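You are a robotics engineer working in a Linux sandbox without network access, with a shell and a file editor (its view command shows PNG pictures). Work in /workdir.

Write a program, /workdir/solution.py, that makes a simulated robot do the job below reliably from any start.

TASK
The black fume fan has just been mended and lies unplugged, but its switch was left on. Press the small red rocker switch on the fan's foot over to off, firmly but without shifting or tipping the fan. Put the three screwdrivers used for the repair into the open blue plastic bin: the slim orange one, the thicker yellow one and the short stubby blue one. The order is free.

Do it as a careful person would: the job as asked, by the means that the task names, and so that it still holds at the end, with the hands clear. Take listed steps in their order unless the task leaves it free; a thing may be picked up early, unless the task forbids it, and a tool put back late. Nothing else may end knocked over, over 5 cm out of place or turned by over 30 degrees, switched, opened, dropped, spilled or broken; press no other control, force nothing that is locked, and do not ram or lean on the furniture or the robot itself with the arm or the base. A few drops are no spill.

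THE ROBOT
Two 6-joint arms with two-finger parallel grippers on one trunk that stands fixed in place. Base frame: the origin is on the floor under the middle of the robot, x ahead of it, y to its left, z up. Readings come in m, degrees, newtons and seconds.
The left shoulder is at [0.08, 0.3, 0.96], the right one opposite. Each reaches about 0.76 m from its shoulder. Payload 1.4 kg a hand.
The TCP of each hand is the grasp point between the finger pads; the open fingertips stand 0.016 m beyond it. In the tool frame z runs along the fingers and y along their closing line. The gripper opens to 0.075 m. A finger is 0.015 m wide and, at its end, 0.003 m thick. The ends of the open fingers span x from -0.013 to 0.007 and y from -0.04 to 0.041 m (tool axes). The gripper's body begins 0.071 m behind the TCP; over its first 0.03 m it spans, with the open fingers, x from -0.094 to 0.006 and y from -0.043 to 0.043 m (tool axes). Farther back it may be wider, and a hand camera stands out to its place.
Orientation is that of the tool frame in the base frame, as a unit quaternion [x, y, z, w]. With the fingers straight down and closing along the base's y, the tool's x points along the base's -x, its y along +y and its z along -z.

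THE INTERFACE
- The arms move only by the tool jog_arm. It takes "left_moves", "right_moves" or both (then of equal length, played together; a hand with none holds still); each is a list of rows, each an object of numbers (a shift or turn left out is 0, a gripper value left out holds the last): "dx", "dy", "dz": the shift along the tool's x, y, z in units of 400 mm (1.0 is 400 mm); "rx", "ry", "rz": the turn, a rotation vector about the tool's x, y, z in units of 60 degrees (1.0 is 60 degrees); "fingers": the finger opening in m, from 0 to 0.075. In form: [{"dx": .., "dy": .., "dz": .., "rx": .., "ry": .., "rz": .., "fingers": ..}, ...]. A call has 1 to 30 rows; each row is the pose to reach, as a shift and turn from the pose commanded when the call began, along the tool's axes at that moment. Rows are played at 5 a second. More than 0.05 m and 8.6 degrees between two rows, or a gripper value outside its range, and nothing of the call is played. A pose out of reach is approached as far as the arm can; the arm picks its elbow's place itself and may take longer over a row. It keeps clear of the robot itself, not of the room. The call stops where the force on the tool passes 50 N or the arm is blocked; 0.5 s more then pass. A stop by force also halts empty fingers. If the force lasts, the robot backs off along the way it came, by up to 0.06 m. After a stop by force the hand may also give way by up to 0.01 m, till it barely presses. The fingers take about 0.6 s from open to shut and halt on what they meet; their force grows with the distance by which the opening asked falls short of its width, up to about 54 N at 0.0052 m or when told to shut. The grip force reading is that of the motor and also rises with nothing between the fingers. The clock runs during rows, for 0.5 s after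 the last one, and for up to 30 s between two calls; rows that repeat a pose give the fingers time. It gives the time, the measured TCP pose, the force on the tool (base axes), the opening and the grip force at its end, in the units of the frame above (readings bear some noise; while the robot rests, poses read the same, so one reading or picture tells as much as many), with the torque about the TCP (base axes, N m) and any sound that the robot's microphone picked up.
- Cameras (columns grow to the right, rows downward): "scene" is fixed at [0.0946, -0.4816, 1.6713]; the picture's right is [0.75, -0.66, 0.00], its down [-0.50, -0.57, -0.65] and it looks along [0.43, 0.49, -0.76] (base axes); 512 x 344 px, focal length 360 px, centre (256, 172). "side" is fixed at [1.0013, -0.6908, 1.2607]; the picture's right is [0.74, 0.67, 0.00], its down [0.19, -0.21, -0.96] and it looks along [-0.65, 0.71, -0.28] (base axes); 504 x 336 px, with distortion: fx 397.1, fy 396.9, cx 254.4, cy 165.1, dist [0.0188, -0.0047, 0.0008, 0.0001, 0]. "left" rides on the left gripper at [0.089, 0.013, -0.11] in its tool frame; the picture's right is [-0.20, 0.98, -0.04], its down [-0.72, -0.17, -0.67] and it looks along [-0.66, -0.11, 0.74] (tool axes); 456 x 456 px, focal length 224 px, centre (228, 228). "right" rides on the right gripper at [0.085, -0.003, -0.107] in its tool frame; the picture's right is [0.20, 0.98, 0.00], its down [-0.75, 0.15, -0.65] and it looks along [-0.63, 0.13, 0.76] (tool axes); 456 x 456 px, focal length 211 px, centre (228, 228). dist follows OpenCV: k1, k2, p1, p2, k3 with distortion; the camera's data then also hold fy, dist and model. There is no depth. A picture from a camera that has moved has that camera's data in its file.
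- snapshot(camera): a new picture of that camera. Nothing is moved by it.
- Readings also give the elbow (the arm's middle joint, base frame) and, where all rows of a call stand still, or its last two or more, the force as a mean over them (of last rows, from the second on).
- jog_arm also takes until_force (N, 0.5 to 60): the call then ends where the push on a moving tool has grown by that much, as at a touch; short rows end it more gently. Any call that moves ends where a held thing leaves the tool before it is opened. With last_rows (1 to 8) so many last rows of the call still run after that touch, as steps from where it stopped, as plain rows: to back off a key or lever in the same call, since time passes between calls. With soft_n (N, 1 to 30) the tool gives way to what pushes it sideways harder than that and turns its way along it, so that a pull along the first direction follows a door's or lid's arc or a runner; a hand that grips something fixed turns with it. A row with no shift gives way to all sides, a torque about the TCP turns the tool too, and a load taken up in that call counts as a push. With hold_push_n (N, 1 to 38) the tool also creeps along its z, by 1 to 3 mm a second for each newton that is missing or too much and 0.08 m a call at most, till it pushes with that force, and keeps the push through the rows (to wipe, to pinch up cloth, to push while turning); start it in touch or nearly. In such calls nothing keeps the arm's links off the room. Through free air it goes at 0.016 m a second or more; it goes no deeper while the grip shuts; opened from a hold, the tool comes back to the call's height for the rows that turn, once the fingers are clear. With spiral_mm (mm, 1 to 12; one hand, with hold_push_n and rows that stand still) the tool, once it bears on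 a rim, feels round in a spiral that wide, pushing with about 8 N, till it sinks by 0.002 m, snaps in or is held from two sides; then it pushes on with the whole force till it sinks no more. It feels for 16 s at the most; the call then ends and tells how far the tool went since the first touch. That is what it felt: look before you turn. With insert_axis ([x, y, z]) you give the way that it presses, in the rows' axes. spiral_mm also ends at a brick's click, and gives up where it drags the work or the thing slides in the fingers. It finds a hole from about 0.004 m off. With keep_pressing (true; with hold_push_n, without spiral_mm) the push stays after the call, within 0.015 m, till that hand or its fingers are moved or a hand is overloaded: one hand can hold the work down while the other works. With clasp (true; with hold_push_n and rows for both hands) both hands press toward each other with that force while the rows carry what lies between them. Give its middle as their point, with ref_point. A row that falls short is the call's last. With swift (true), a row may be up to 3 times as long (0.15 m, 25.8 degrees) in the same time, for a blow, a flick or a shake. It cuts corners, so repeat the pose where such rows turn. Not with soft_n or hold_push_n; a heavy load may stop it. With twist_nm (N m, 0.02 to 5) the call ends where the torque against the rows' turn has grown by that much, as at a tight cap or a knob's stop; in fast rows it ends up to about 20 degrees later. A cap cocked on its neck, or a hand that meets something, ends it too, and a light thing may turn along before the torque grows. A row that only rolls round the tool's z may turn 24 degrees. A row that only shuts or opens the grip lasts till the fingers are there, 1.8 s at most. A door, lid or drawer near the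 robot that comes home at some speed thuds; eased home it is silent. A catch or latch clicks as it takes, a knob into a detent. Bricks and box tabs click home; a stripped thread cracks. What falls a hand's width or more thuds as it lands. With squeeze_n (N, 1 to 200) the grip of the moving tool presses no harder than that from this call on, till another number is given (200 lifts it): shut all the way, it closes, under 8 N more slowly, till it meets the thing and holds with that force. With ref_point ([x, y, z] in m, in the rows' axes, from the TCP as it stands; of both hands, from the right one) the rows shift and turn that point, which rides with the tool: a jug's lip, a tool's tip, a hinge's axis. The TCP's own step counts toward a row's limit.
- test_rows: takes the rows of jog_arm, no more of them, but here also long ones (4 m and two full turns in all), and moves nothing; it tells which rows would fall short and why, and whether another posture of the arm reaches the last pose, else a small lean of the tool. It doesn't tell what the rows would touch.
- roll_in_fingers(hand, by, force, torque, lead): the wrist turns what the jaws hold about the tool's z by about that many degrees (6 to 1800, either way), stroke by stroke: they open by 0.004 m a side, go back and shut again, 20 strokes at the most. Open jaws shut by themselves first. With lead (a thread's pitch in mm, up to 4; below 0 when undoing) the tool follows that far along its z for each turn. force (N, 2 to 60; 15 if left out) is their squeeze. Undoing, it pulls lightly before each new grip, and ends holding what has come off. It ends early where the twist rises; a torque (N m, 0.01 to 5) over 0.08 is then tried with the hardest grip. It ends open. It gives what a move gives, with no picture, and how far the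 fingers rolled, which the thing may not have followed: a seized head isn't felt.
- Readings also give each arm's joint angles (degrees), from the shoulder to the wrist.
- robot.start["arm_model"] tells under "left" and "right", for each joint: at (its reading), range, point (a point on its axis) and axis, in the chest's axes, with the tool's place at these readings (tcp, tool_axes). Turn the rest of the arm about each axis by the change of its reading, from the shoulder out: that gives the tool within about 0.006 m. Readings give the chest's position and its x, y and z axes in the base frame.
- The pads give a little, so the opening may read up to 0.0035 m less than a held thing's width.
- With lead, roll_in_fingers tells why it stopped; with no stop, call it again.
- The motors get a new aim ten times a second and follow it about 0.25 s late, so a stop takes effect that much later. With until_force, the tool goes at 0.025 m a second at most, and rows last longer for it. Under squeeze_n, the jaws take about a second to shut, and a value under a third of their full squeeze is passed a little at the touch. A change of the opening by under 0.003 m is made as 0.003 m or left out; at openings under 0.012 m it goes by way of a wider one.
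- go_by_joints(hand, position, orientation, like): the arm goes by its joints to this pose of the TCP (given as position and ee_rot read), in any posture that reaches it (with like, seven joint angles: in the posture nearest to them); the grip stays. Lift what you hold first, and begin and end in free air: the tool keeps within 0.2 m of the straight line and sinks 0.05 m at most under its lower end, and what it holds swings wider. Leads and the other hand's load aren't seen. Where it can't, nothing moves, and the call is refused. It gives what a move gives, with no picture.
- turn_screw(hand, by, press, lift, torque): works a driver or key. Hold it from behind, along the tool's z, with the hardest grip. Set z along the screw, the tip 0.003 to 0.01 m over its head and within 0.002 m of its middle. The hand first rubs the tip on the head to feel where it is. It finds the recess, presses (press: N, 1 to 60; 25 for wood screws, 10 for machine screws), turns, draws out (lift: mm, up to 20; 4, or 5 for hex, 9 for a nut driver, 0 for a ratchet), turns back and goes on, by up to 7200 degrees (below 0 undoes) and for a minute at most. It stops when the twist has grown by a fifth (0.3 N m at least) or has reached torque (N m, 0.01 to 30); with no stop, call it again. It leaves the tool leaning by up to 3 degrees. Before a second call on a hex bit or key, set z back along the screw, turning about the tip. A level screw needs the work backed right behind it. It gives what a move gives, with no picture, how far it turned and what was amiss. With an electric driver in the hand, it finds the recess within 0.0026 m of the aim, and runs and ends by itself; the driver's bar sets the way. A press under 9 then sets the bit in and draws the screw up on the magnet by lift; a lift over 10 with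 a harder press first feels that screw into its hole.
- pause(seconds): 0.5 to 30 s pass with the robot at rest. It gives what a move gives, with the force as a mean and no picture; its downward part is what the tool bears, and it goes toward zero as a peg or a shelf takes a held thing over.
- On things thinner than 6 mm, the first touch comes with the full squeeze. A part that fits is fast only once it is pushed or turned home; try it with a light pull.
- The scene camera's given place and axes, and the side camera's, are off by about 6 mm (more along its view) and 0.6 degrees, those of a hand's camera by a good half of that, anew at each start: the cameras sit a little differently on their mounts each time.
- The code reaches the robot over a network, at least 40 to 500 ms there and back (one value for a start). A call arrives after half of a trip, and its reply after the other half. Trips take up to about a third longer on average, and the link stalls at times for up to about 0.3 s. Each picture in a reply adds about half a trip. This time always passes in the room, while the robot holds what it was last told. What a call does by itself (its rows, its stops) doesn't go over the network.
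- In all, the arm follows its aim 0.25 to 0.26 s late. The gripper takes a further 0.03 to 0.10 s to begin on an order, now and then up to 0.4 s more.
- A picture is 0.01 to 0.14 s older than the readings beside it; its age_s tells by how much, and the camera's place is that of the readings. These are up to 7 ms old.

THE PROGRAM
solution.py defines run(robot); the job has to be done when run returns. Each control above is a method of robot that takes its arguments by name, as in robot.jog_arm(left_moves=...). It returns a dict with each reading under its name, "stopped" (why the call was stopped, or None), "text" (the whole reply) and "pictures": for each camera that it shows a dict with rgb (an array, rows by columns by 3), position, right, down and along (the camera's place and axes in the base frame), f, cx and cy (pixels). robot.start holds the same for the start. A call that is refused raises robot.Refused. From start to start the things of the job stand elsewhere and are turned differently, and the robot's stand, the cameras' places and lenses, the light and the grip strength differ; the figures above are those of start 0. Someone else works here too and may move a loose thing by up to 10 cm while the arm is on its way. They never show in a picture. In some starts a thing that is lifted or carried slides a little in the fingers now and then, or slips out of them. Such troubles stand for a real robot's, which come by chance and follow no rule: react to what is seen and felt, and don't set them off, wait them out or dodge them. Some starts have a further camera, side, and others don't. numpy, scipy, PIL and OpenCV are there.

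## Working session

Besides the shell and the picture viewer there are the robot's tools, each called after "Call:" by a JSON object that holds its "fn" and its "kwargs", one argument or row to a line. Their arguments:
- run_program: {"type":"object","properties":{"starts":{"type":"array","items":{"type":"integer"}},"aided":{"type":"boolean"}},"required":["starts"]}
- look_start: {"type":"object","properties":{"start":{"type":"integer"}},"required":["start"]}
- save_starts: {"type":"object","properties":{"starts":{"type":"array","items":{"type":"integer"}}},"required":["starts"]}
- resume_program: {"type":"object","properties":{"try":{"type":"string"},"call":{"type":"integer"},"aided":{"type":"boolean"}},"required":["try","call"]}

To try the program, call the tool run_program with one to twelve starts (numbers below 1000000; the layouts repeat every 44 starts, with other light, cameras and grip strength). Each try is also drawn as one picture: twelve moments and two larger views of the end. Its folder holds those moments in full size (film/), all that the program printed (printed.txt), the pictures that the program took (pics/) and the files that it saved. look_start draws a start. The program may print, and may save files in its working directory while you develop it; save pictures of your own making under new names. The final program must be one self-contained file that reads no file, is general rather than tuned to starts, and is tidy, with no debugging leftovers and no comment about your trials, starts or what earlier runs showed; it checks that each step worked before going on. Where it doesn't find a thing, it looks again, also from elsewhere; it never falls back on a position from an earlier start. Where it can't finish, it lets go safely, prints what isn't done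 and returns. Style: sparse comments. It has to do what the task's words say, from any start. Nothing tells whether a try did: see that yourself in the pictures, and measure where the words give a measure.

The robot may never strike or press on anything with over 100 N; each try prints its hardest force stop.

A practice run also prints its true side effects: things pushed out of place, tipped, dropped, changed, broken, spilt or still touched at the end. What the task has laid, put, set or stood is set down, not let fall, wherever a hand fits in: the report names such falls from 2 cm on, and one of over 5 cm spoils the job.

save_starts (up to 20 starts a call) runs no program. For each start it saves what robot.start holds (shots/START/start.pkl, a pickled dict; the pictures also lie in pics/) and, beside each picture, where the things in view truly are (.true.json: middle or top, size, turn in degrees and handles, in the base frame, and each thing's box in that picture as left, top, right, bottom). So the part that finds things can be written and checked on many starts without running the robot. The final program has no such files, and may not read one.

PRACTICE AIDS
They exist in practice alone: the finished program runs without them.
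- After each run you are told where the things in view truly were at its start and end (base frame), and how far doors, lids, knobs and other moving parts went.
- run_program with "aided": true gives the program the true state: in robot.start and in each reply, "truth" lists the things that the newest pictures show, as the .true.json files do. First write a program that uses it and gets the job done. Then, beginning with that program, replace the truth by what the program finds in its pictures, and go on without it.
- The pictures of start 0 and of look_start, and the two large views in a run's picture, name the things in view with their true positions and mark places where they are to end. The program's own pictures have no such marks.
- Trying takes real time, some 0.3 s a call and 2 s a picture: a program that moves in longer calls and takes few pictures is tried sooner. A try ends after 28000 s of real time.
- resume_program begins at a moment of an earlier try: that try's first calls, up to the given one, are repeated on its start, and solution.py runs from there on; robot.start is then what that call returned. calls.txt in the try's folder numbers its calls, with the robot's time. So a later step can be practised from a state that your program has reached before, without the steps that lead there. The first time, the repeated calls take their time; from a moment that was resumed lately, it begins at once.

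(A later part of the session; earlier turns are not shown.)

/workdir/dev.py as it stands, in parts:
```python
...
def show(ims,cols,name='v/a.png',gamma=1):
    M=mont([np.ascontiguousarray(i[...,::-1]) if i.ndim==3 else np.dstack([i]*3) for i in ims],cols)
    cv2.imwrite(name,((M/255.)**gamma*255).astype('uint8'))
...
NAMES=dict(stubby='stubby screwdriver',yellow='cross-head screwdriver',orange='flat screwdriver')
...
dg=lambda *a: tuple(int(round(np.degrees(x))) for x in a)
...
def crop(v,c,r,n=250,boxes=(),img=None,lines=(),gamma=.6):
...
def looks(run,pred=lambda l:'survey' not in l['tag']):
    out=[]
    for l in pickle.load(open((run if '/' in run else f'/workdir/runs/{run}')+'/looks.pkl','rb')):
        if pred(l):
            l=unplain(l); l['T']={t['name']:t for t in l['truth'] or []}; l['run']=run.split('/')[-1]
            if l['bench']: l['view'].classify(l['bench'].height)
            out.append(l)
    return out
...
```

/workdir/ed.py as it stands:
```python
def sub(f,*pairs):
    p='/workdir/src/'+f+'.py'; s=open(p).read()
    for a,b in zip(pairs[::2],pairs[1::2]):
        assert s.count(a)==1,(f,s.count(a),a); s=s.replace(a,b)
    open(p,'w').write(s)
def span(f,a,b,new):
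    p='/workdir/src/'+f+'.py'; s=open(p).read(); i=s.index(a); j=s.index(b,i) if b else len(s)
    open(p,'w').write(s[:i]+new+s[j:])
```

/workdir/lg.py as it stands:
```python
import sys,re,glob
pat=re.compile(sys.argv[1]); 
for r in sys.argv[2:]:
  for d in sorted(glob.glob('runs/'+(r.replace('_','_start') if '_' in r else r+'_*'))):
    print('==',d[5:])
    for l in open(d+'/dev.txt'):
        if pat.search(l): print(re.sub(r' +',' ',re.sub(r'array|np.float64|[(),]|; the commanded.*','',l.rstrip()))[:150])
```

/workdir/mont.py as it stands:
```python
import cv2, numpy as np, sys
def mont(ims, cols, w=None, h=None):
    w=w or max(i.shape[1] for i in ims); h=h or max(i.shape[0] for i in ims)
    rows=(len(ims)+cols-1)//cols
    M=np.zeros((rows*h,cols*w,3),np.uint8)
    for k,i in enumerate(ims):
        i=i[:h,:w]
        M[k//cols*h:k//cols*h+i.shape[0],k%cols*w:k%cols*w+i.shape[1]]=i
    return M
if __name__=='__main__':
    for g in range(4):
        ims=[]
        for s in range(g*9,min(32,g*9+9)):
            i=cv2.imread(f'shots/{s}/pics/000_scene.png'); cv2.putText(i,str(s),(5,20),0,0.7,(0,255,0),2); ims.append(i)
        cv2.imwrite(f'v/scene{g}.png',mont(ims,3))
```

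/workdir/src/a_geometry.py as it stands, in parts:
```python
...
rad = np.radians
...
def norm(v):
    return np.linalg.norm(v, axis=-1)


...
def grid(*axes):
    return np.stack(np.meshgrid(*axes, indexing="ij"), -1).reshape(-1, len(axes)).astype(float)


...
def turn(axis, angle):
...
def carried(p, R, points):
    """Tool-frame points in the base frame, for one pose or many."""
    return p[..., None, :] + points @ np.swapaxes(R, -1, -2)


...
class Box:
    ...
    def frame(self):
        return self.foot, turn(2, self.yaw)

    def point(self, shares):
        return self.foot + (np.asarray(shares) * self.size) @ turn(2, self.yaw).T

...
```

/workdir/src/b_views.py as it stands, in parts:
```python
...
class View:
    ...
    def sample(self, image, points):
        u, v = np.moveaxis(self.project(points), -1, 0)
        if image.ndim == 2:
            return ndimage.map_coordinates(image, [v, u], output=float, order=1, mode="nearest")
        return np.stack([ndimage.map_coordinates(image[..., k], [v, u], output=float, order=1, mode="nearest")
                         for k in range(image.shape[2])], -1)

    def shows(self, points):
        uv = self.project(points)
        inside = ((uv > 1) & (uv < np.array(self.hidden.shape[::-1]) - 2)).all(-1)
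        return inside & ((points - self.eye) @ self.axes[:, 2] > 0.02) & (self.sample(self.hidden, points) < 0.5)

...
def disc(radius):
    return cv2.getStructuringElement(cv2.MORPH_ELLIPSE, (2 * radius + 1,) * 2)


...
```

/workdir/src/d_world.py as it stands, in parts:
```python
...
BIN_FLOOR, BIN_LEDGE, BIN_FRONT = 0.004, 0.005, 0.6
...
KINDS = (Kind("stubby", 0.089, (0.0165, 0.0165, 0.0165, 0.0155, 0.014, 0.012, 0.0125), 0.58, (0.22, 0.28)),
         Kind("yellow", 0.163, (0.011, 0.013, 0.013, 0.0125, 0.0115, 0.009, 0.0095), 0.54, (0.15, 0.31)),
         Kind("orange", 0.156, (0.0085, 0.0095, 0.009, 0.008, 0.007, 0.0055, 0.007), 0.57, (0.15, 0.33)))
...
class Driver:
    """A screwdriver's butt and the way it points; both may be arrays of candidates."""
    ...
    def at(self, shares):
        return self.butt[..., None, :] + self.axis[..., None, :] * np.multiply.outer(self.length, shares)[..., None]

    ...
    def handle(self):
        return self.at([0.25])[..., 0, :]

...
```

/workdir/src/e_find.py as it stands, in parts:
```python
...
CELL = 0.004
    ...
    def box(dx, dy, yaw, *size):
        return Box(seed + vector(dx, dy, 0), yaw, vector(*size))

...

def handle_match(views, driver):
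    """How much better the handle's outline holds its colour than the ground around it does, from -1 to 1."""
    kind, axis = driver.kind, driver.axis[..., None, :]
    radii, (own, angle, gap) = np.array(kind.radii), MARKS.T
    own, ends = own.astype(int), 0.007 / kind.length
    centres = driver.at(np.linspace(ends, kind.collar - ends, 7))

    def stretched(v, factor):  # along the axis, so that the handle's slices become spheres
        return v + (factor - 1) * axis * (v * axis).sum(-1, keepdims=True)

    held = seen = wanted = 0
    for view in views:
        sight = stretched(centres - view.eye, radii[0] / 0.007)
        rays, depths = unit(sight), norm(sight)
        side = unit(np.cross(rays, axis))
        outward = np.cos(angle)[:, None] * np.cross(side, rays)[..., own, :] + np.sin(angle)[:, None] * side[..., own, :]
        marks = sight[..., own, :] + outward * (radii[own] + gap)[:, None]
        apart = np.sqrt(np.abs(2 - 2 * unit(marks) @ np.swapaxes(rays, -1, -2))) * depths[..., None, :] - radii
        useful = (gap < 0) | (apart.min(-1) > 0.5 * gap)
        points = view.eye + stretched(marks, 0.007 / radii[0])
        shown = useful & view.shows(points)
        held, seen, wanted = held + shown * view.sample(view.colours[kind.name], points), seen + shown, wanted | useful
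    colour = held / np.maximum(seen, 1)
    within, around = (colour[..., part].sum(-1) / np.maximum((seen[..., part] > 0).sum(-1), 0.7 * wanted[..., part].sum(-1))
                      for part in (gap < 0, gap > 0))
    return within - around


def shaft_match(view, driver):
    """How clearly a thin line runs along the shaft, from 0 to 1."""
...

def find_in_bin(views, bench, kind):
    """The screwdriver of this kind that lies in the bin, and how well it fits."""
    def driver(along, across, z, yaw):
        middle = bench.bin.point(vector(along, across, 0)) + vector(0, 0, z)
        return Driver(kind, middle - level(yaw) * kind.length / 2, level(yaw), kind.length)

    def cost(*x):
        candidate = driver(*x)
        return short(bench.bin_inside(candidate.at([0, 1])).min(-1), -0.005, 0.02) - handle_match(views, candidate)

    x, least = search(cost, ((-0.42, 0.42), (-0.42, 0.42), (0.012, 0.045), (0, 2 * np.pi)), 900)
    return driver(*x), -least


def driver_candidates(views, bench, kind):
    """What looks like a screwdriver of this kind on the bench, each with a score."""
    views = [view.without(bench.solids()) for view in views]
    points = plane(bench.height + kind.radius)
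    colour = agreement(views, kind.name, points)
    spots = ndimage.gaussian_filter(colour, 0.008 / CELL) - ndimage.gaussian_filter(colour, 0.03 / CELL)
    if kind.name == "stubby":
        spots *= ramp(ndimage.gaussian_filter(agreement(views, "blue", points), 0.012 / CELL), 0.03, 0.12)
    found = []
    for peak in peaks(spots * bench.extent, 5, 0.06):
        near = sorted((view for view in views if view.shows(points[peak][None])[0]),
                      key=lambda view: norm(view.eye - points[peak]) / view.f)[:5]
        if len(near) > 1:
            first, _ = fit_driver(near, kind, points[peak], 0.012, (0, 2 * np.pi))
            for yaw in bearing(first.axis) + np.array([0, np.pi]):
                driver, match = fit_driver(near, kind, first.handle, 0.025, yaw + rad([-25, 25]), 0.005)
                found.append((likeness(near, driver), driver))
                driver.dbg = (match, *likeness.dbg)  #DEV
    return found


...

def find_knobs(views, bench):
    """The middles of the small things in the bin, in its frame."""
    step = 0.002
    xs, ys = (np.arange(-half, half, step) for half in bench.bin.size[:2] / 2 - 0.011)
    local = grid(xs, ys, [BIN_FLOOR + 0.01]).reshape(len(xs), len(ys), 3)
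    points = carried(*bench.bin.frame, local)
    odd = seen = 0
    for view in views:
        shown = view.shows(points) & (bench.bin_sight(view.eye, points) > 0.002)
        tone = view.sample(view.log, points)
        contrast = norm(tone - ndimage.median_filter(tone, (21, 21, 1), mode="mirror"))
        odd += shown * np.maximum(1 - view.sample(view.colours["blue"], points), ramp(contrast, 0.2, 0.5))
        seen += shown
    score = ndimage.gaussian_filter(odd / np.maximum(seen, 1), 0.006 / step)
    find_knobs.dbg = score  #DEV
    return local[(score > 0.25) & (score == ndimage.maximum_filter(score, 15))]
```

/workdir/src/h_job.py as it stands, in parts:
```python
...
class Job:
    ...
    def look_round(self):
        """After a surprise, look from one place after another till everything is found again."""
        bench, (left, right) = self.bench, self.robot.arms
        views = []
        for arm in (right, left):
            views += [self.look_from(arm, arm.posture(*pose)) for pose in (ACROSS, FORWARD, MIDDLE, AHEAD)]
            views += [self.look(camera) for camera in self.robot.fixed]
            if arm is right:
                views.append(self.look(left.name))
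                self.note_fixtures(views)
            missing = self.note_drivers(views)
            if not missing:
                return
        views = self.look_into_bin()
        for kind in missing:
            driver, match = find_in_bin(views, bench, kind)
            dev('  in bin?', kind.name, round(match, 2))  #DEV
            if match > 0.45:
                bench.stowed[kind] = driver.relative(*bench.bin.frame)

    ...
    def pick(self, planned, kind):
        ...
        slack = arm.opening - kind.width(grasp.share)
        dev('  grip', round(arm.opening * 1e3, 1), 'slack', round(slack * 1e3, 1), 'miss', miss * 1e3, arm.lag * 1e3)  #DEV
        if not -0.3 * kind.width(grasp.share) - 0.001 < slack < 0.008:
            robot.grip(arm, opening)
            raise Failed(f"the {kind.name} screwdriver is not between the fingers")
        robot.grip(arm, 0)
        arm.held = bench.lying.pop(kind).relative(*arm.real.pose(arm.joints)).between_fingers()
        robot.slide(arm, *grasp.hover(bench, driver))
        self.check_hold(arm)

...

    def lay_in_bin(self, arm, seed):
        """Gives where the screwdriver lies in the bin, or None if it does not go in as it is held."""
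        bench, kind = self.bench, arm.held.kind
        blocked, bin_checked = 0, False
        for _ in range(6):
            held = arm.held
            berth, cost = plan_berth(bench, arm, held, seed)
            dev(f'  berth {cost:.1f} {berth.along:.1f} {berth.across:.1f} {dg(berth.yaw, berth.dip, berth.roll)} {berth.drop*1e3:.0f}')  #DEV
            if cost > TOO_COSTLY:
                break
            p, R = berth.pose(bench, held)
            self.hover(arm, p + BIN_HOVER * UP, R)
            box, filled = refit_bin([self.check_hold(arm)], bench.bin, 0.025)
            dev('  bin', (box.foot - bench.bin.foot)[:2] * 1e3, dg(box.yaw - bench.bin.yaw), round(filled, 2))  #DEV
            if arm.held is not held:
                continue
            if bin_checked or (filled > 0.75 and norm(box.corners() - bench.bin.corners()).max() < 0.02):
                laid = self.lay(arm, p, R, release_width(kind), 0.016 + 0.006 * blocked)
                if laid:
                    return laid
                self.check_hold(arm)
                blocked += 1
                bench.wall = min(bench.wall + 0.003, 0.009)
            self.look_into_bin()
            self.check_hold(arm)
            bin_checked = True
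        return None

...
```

View /workdir/v/a.png

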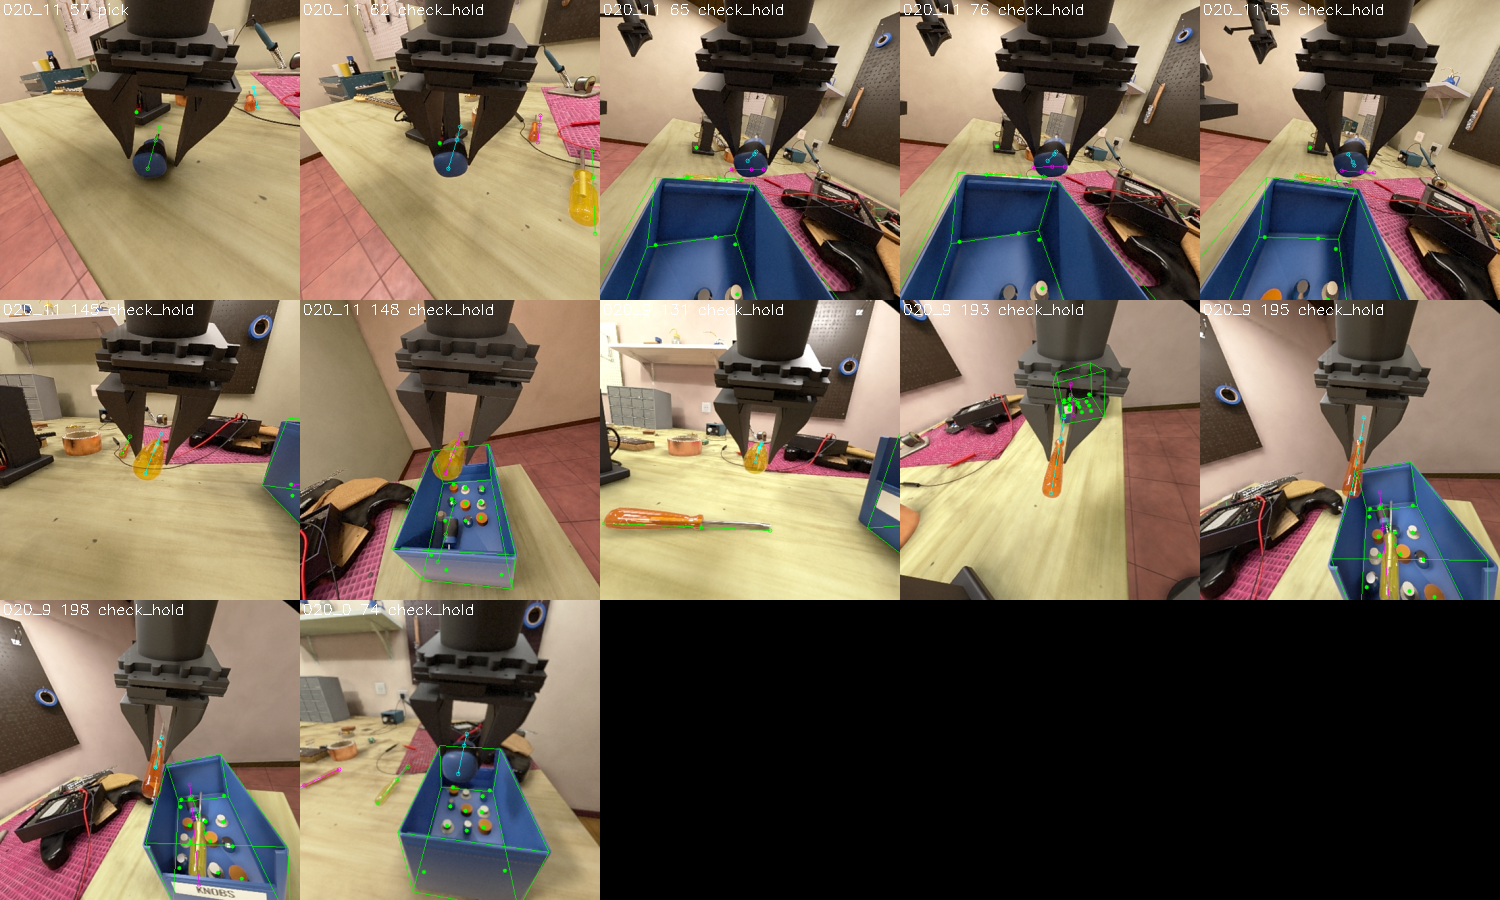

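```bash
cd /workdir && export OMP_NUM_THREADS=1; cat > t22.py <<'E'
from dev import *
rows=[]
for run in sys.argv[1:]:
  row=[]; last=None
  for l in looks(run.replace('_','_start'),lambda l:l['tag'].split('/')[-1] in('pick','check_hold','lay')):
    v=l['view']; tag=l['tag'].split('/')[-1]
    im=crop(v,v.tcp,.055,150); cv2.putText(im,f"{run[4:]}:{l['n']} {tag[:4]}",(2,12),0,.4,(255,255,255))
    if tag=='pick':
        if len(row)>1: rows.append(row)
        row=[im]
    else: row.append(im)
  if len(row)>1: rows.append(row)
ims=[]
for r in rows:
    if len(r)>5: r=r[:3]+r[-2:]
    ims+=r+[r[0]*0]*(5-len(r))
show(ims,10)
print({k:v for k,v in l['T'].items() if 'screw' in k})
E
python t22.py 020_1 020_16 020_0 020_14 020_9 | cut -c1-700
```

```text
{'flat screwdriver': {'name': 'flat screwdriver', 'centre': [0.652, -0.31, 0.789], 'size': [0.161, 0.022, 0.018], 'yaw': -75.0, 'tilt': 171, 'foot_top_z': [0.767, 0.81]}, 'stubby screwdriver': {'name': 'stubby screwdriver', 'centre': [0.662, -0.363, 0.784], 'size': [0.089, 0.034, 0.031], 'yaw': 122.0, 'tilt': 2, 'foot_top_z': [0.767, 0.801], 'handles': [[0.674, -0.383, 0.784]]}, 'cross-head screwdriver': {'name': 'cross-head screwdriver', 'centre': [0.639, -0.338, 0.786], 'size': [0.168, 0.029, 0.024], 'yaw': -72.0, 'tilt': 5, 'foot_top_z': [0.767, 0.806]}}
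```

View /workdir/v/a.png

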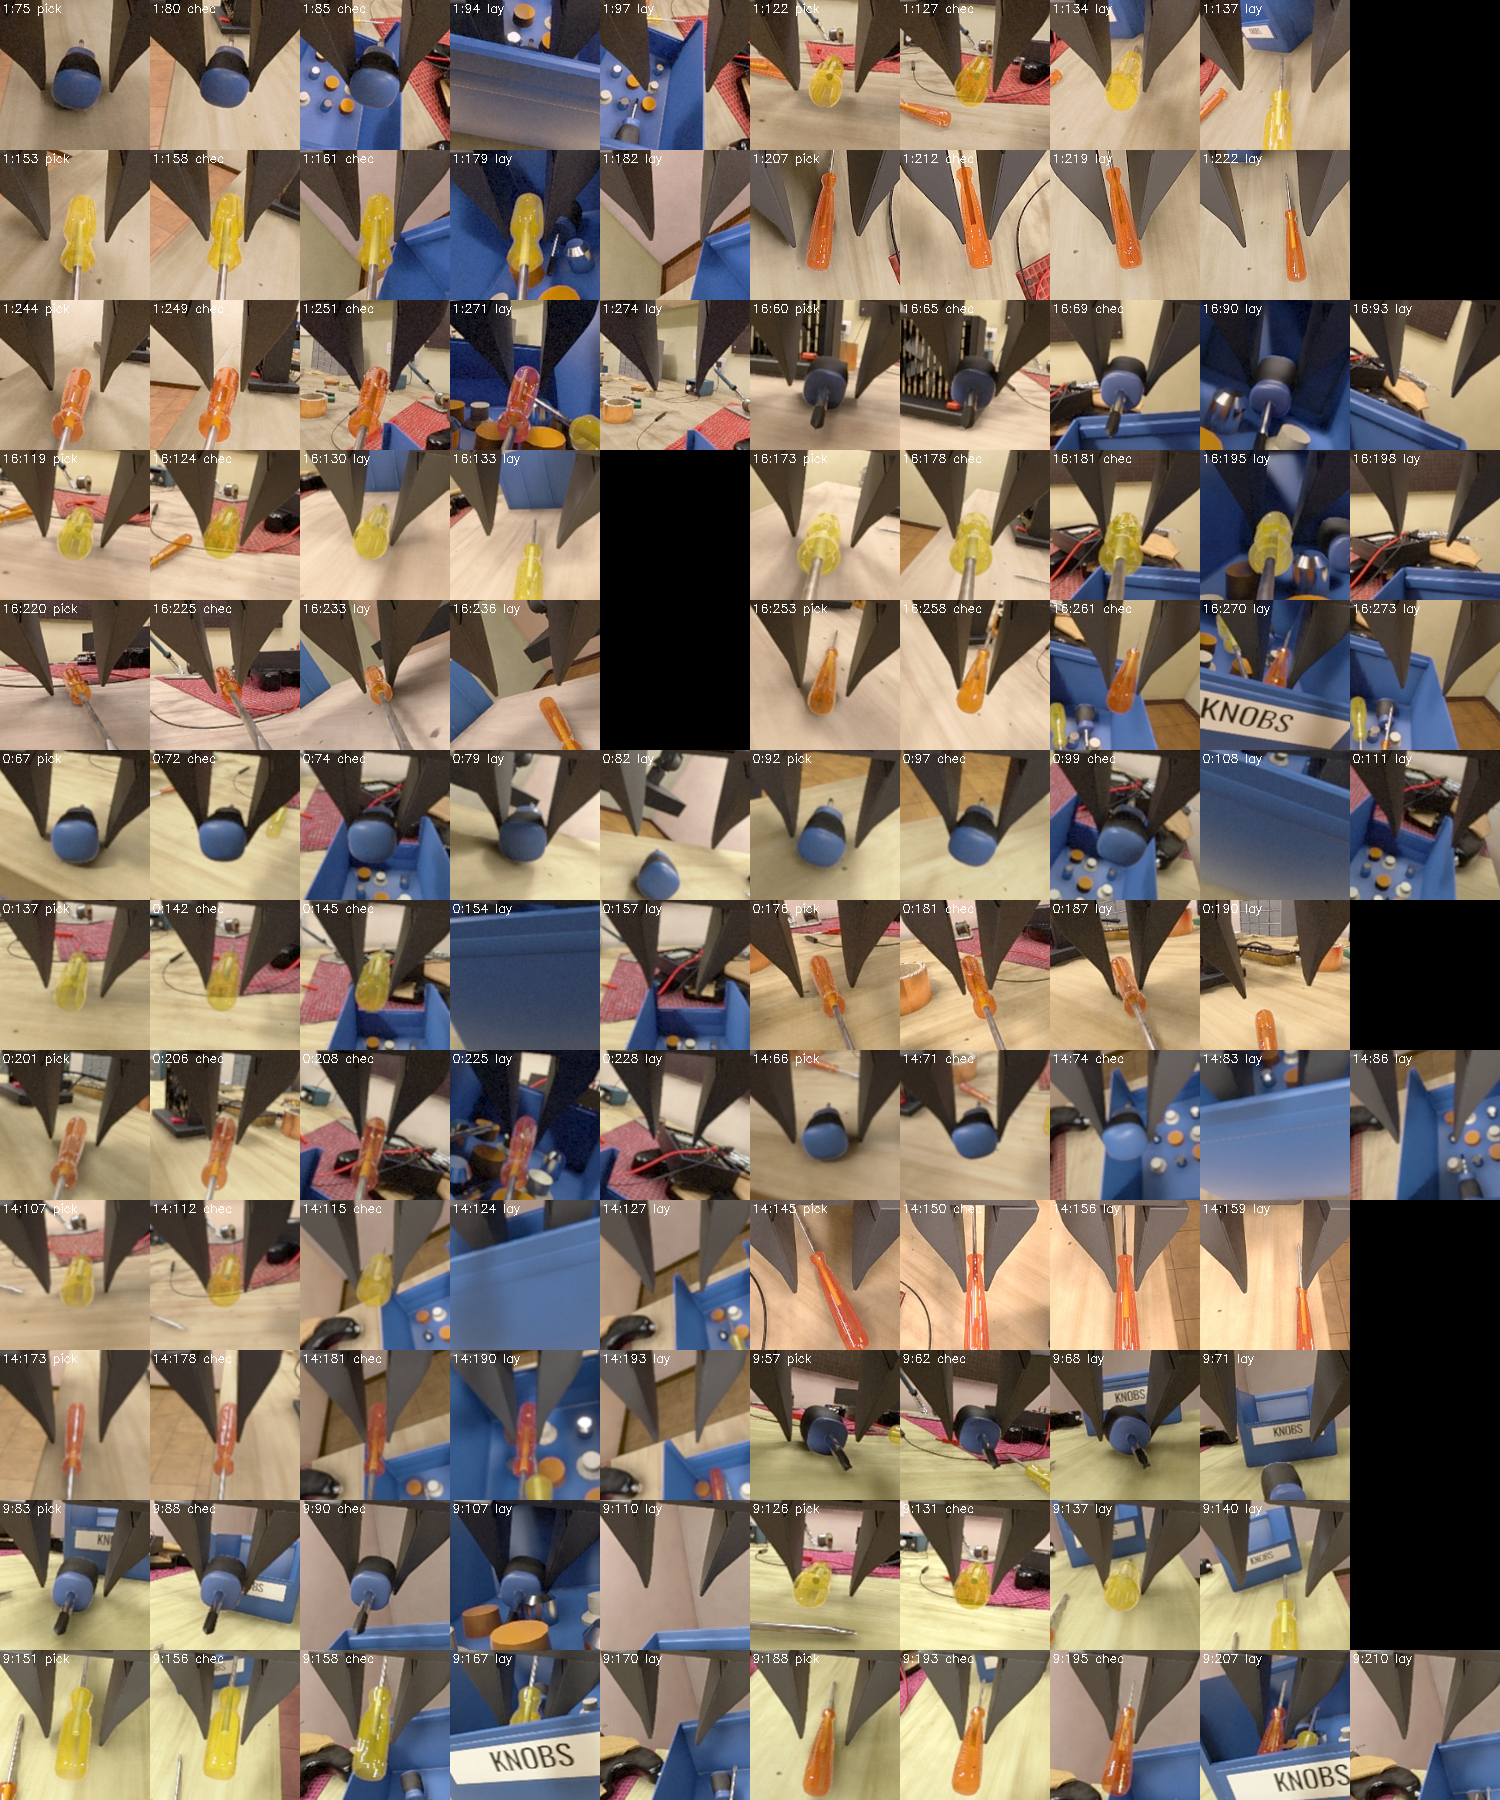

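```bash
cd /workdir && export OMP_NUM_THREADS=1; cat > t23.py <<'E'
from dev import *
ims=[]
for arg in sys.argv[1:]:
  run,ns=arg.split(':'); R=[tuple(map(int,(x+'-'+x).split('-')[:2])) for x in ns.split(',')]
  for l in looks(run.replace('_','_start'),lambda l:any(a<=l['n']<=b for a,b in R)):
    v=l['view']; B=l['bench']
    if not v.arm: continue
    im=crop(v,v.tcp,.045,300); cv2.putText(im,f"{run[4:]}:{l['n']}",(2,12),0,.5,(255,255,255)); ims.append(im)
    t=min((t for n,t in l['T'].items() if 'screw' in n),key=lambda t:norm(np.array(t['centre'])-v.tcp),default=None)
    print(l['n'],v.tcp*1e3,dg(*v.joints),round(v.opening*1e3),t and (t['centre'],t['yaw'],t['size']))
show(ims,min(5,len(ims)))
E
python t23.py 020_11:173,177,183,203,211,236,271,296,323; python lg.py 'touch|lower' 020_11 | awk -F'[][]' '$2>168 && $2<214'
```

```text
173 [704.3 -13.5 804.2] (23, 81, 26, 14, 2, 33) 45 ([0.787, 0.003, 0.763], 10.0, [0.166, 0.022, 0.018])
177 [704.3 -14.2 787.5] (23, 82, 27, 11, 2, 34) 40 ([0.787, 0.003, 0.763], 10.0, [0.166, 0.022, 0.018])
183 [ 451.5 -167.3 1095.3] (24, 9, 73, 64, -2, -78) 0 ([0.531, -0.362, 0.773], -101.0, [0.173, 0.03, 0.023])
203 [725.2 -18.8 791.4] (22, 84, 28, 5, 4, 48) 42 ([0.818, -0.009, 0.763], 4.0, [0.166, 0.022, 0.018])
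211 [720.8 -19.1 790.7] (22, 84, 27, 8, 4, 47) 42 ([0.818, -0.009, 0.763], 4.0, [0.166, 0.022, 0.018])
236 [715.3 -31.1 790.6] (27, 81, 33, 3, 11, -29) 46 ([0.82, -0.007, 0.763], 10.0, [0.166, 0.022, 0.018])
271 [717.3 -23.5 790.6] (21, 83, 28, 8, 1, 43) 45 ([0.82, -0.007, 0.763], 10.0, [0.166, 0.022, 0.018])
296 [717.2 -30.4 793. ] (27, 82, 30, 4, 12, -28) 46 ([0.82, -0.007, 0.763], 10.0, [0.166, 0.022, 0.018])
323 [718.3 -31.2 791.9] (27, 81, 33, 2, 8, -30) 45 ([0.82, -0.007, 0.763], 10.0, [0.166, 0.022, 0.018])
[171] lower 12 [1. 0.2 2.5]
[172] lower 3 [1. 1.8 3.2]
[176] touch 0.002 [1.6 0.8 6.2] [-9.5 -4.2 3.4]
[197] lower 11 [0.5 1.1 2. ]
[198] lower 3 [-0. 1.5 3.3]
[202] touch 0.002 [3.5 1.5 7.2] [-5.1 -2.1 1.7]
[209] touch 0.002 [-0.5 -0.5 1.2] [-8.7 -3.6 3.5]
[210] touch 0.007 [2.2 0.8 6.1] [-5.9 -2. 3. ]
```

View /workdir/v/a.png

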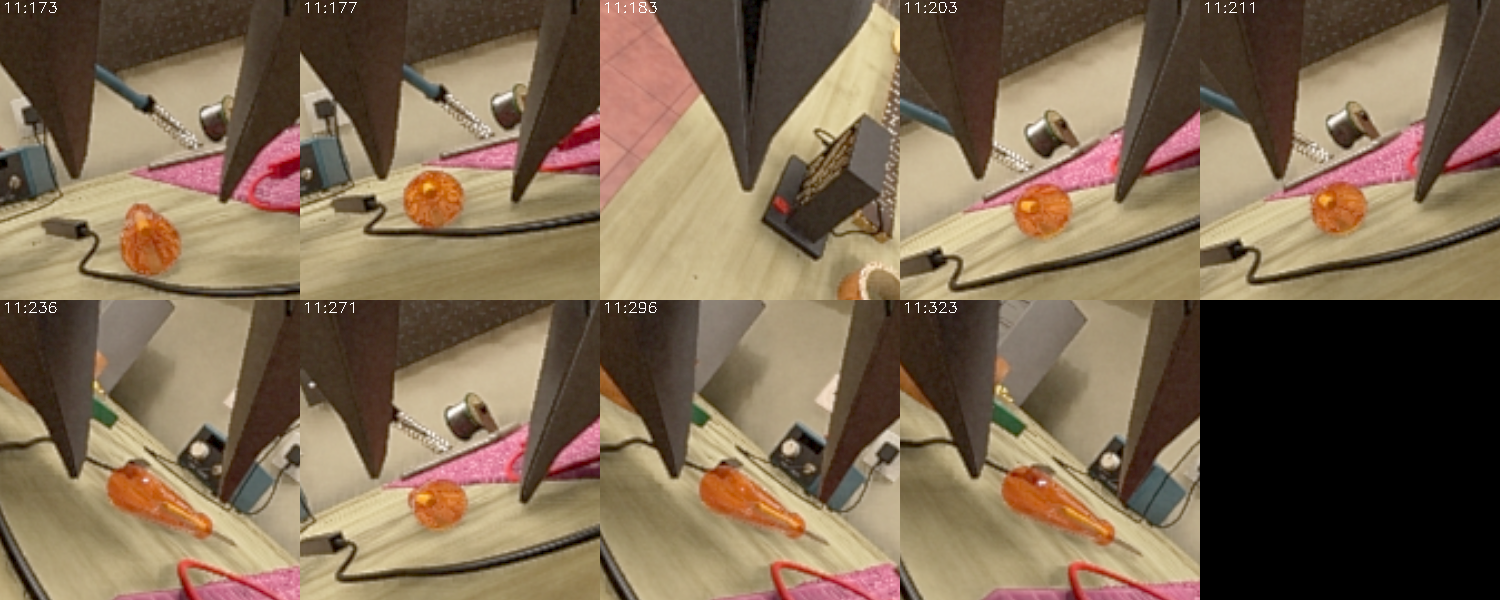

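```bash
cd /workdir && export OMP_NUM_THREADS=1; cat > t24.py <<'E'
from dev import *
ims=[]
for run in sys.argv[1:]:
  L=looks(run.replace('_','_start'),lambda l:'look_into_bin' in l['tag'] and 'lay_in_bin' not in l['tag'])
  for a,b in zip(L[::2],L[1::2]):
    B=b['bench']; V=[a['view'],b['view']]; out=[]; lines=[]
    for v in V: v.colours['stubby']=v.colours['stubby']*(1-v.colours['blue'])
    for k in KINDS:
        d,m=find_in_bin(V,B,k); t=b['T'].get(NAMES[k.name]); sh=np.mean([shaft_match(v,d) for v in V])
        e=(d.at([.5])[0]-t['centre'])*1e3 if t and k in B.stowed else ''
        out.append(f"{k.name} {'IN ' if k in B.stowed else 'out'} {m:.2f} {sh:.2f} {e}"); lines.append(d.at([0,1]))
    print(run,b['n'],' | '.join(out))
  for v in V: ims+=[crop(v,B.bin.point((0,0,.2)),.13,250,lines=lines),crop(v,B.bin.point((0,0,.2)),.13,250,img=v.colours['stubby']),crop(v,B.bin.point((0,0,.2)),.13,250,img=v.colours['orange'])]
show(ims,6)
E
python t24.py 020_1 020_16 020_0 020_14 020_9 020_11
```

```text
020_1 42 stubby out 0.15 0.13  | yellow out 0.10 0.02  | orange out 0.50 0.09 
020_1 102 stubby IN  0.38 0.80 [-14.7 -14.6  12.2] | yellow out 0.11 0.00  | orange out 0.47 0.33 
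020_1 188 stubby IN  0.41 0.78 [-11.4 -16.6  -7.5] | yellow IN  0.65 0.34 [-4.7 -1.1 -5.7] | orange out 0.48 0.17 
020_1 279 stubby IN  0.39 0.00 [-22.5 -20.3   2.8] | yellow IN  0.65 0.68 [-5.3 -0.6 -7.9] | orange IN  0.49 0.04 [-10.3 -14.3  -6.2]
020_16 48 stubby out 0.21 0.08  | yellow out 0.22 0.07  | orange out 0.49 0.02 
020_16 98 stubby IN  0.49 0.15 [-13.3  -6.4 -13.7] | yellow out 0.21 0.00  | orange out 0.50 0.02 
020_16 203 stubby IN  0.47 0.06 [ 17.6 -14.4 -12.7] | yellow IN  0.71 0.31 [ -0.9  -2.6 -14. ] | orange out 0.46 0.47 
020_16 278 stubby IN  0.47 0.43 [-11.6  -3.1 -15. ] | yellow IN  0.68 0.56 [ -2.7  -2.7 -13.9] | orange IN  0.71 0.42 [ -7.8  -6.5 -22.7]
020_0 38 stubby out 0.31 0.13  | yellow out 0.10 0.03  | orange out 0.25 0.02 
020_0 116 stubby IN  0.34 0.01 [-23.5  -1.7  -5.2] | yellow out 0.11 0.05  | orange out 0.15 0.01 
020_0 162 stubby IN  0.33 0.02 [-26.2  -1.4   5.5] | yellow IN  0.45 0.25 [-1.6  7.4 -1.5] | orange out 0.29 0.14 
020_0 233 stubby IN  0.37 0.00 [-23.1   0.8  -7.7] | yellow IN  0.50 0.47 [-0.9 11.6 -8. ] | orange IN  0.57 0.09 [-5.8  3.9 -3.9]
020_14 53 stubby out 0.18 0.00  | yellow out 0.08 0.01  | orange out 0.44 0.01 
020_14 92 stubby IN  0.25 0.07 [ 7.3  2.2 -2. ] | yellow out 0.09 0.15  | orange out 0.43 0.01 
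020_14 133 stubby IN  0.22 0.02 [-16.9 -20.6  -0.4] | yellow IN  0.50 0.31 [ 1.3 -0.8 -8.5] | orange out 0.44 0.01 
020_14 199 stubby IN  0.30 0.03 [ 19.6 -17.7 -10.3] | yellow IN  0.54 0.46 [ 0.5  3.2 -2.9] | orange IN  0.63 0.06 [-31.3  -8.4  13.1]
020_9 40 stubby out 0.17 0.06  | yellow out 0.01 0.12  | orange out 0.40 0.04 
020_9 116 stubby IN  0.36 0.49 [ 20.3 -10.7 -10.1] | yellow out 0.01 0.26  | orange out 0.41 0.10 
020_9 175 stubby IN  0.43 0.01 [ 18.3 -14.4  18.7] | yellow IN  0.62 0.54 [ 12.3  16.1 -13. ] | orange out 0.49 0.17 
020_9 215 stubby IN  0.42 0.02 [ 16.4 -13.7  21. ] | yellow IN  0.62 0.18 [  9.8  11.  -12.5] | orange IN  0.74 0.47 [12.8  8.2 -6. ]
020_11 45 stubby out 0.15 0.01  | yellow out 0.00 0.00  | orange out 0.25 0.04 
020_11 126 stubby IN  0.41 0.13 [-15.2 -19.6  -5.2] | yellow out -0.00 0.00  | orange out 0.46 0.05 
020_11 166 stubby IN  0.40 0.05 [-16.6 -17.9  14.5] | yellow IN  0.72 0.15 [-12.   -2.2  15.3] | orange out 0.44 0.05 
```

View /workdir/v/a.png

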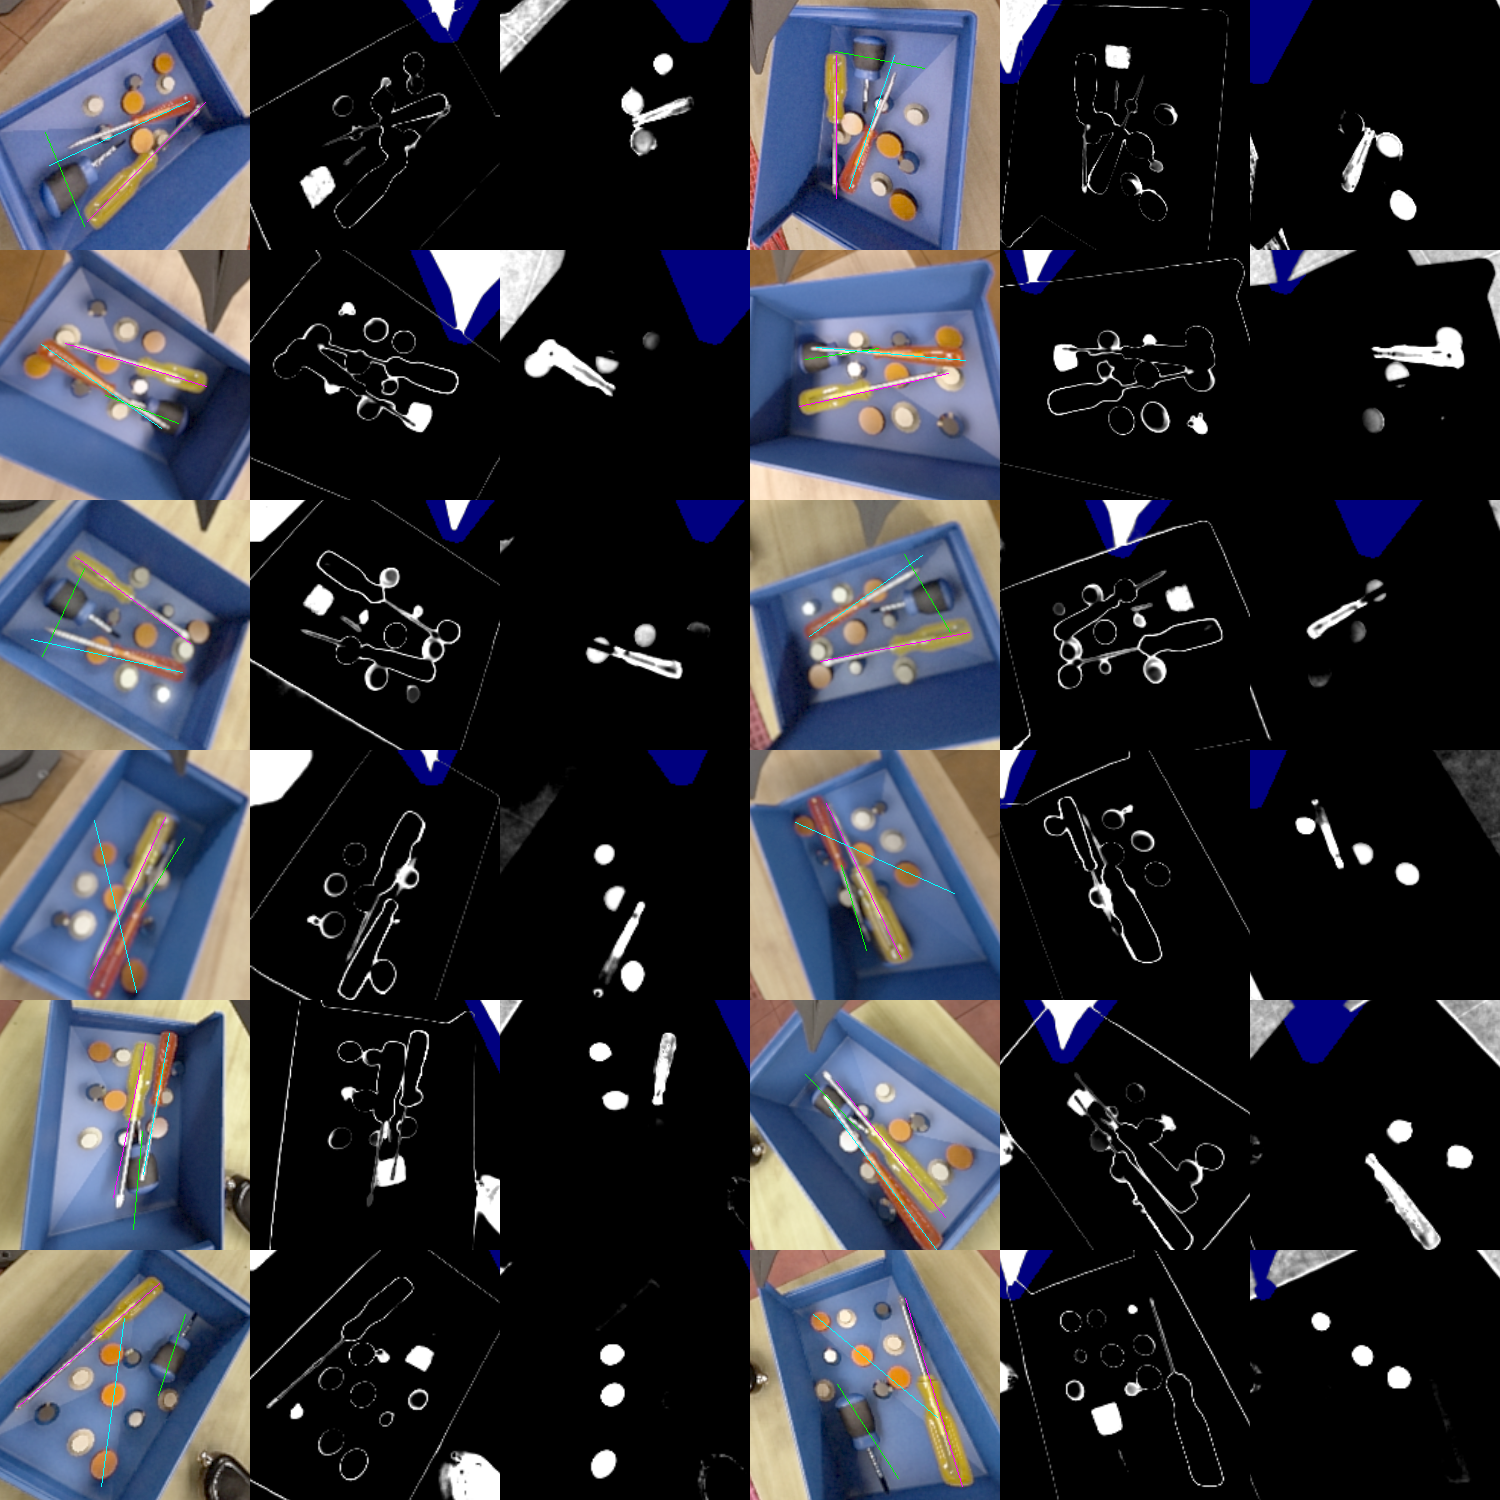

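```bash
cd /workdir && export OMP_NUM_THREADS=1; python - <<'E'
from ed import sub, span
span('e_find','def find_in_bin(','def driver_candidates(','')
sub('e_find','def handle_match(views, driver):','def handle_match(views, driver, surround=1):','return within - around','return within - surround * around')
span('e_find','def find_knobs(','    points = carried(*bench.bin.frame, local)','''def bin_plane(box, margin, z):
    """Points on a level plane in the bin, in its frame."""
    xs, ys = (np.arange(-half, half, CELL / 2) for half in box.size[:2] / 2 - margin)
    return grid(xs, ys, [z]).reshape(len(xs), len(ys), 3)


def colour_in_bin(views, box, kind):
    """The area in the bin that has the colour of this handle."""
    points = carried(*box.frame, bin_plane(box, 0.002, 0.025))
    masks = [view.shows(points) & (view.sample(view.colours[kind.name] - view.colours["blue"], points) > 0.5)
             for view in views]
    return max(cv2.morphologyEx(np.uint8(mask), cv2.MORPH_OPEN, disc(1)).sum() for mask in masks) * (CELL / 2) ** 2


def find_knobs(views, bench):
    """The middles of the small things in the bin, in its frame."""
    local = bin_plane(bench.bin, 0.011, BIN_FLOOR + 0.01)
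''')
sub('e_find','np.maximum(seen, 1), 0.006 / step)','np.maximum(seen, 1), 3)')
E
cat > t24.py <<'E'
from dev import *
for run in sys.argv[1:]:
  A=looks(run.replace('_','_start'))
  L=[l for l in A if 'look_into_bin' in l['tag'] and 'lay_in_bin' not in l['tag']]
  print(run,' | '.join(' '.join(f"{'*' if k in b['bench'].stowed else ''}{colour_in_bin([a['view'],b['view']],b['bench'].bin,k)*1e6:.0f}" for k in KINDS) for a,b in zip(L[::2],L[1::2])))
  out=[]
  for l in A:
    tag=l['tag'].split('/'); v=l['view']
    if tag[-1]=='check_hold':
        if tag[-2]=='pick': held=v.arm.held; out.append('\n   '+held.kind.name)
        out.append(f"{handle_match([v],held.carried(v.tcp,v.tool),0):.2f}")
        if tag[-2]=='pick':
            out.append('('+' '.join(f"{handle_match([v],Driver(held.kind,held.butt+s*held.axis,held.axis,held.length).carried(np.zeros(3),turn(1,rad(p))).carried(v.tcp,v.tool),0):.2f}" for s,p in((.02,0),(-.02,0),(0,30),(0,-30)))+')')
  print(*out)
E
python t24.py 020_1 020_16 020_0 020_14 020_9 020_11
```

```text
020_1 96 124 1180 | *616 84 1192 | *668 *1680 1124 | *696 *1748 *1844

   stubby 0.99 (0.76 0.53 1.00 0.88) 1.00 
   yellow 0.37 (0.40 0.41 0.38 0.25) 
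   yellow 0.98 (0.65 0.73 0.97 0.60) 0.99 0.93 0.97 
   orange 0.82 (0.67 0.50 0.76 0.79) 
   orange 0.96 (0.77 0.99 0.94 0.46) 0.95 0.84 0.97 0.96
020_16 232 348 796 | *1000 336 1120 | *1072 *1744 572 | *960 *1492 *1724

   stubby 0.99 (0.75 1.00 0.95 1.00) 0.95 0.95 0.95 0.95 
   yellow 0.99 (0.97 0.73 0.91 0.40) 
   yellow 0.96 (0.69 0.89 0.79 0.43) 0.96 0.96 
   orange 0.87 (0.83 0.96 0.70 0.44) 
   orange 0.92 (0.67 0.63 0.98 0.64) 0.93
020_0 416 180 492 | *932 84 116 | *1088 *1096 612 | *1196 *1012 *1264

   stubby 0.87 (0.64 0.50 1.00 0.66) 0.95 
   stubby 0.90 (0.46 0.52 1.00 0.72) 1.00 
   yellow 0.90 (0.72 0.57 0.93 0.54) 0.87 
   orange 0.94 (0.71 0.87 0.99 0.49) 
   orange 0.97 (0.60 0.88 0.84 0.48) 0.99 0.91 0.99
020_14 144 0 952 | *756 0 920 | *280 *1112 992 | *516 *960 *1540

   stubby 0.91 (0.55 0.44 0.99 0.62) 0.99 
   yellow 0.92 (0.78 0.69 0.95 0.44) 0.99 
   orange 0.59 (0.49 0.56 0.64 0.63) 
   orange 0.74 (0.48 0.42 0.71 0.46) 0.83
020_9 204 0 568 | *768 0 568 | *824 *1228 964 | *856 *1220 *1784

   stubby 1.00 (0.74 1.00 0.90 0.73) 
   stubby 0.95 (0.63 1.00 0.95 0.96) 0.95 0.95 0.95 
   yellow 0.49 (0.57 0.50 0.40 0.28) 
   yellow 0.91 (0.64 0.58 1.00 0.57) 0.68 
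   orange 0.93 (0.67 0.64 0.95 0.67) 0.74 0.78
020_11 152 0 1012 | *684 0 1060 | *856 *1492 1064

   stubby 0.99 (0.88 0.57 1.00 0.90) 0.97 0.97 0.92 0.93 0.96 0.94 1.00 1.00 
   yellow 0.53 (0.23 0.33 0.39 0.21) 0.95
```

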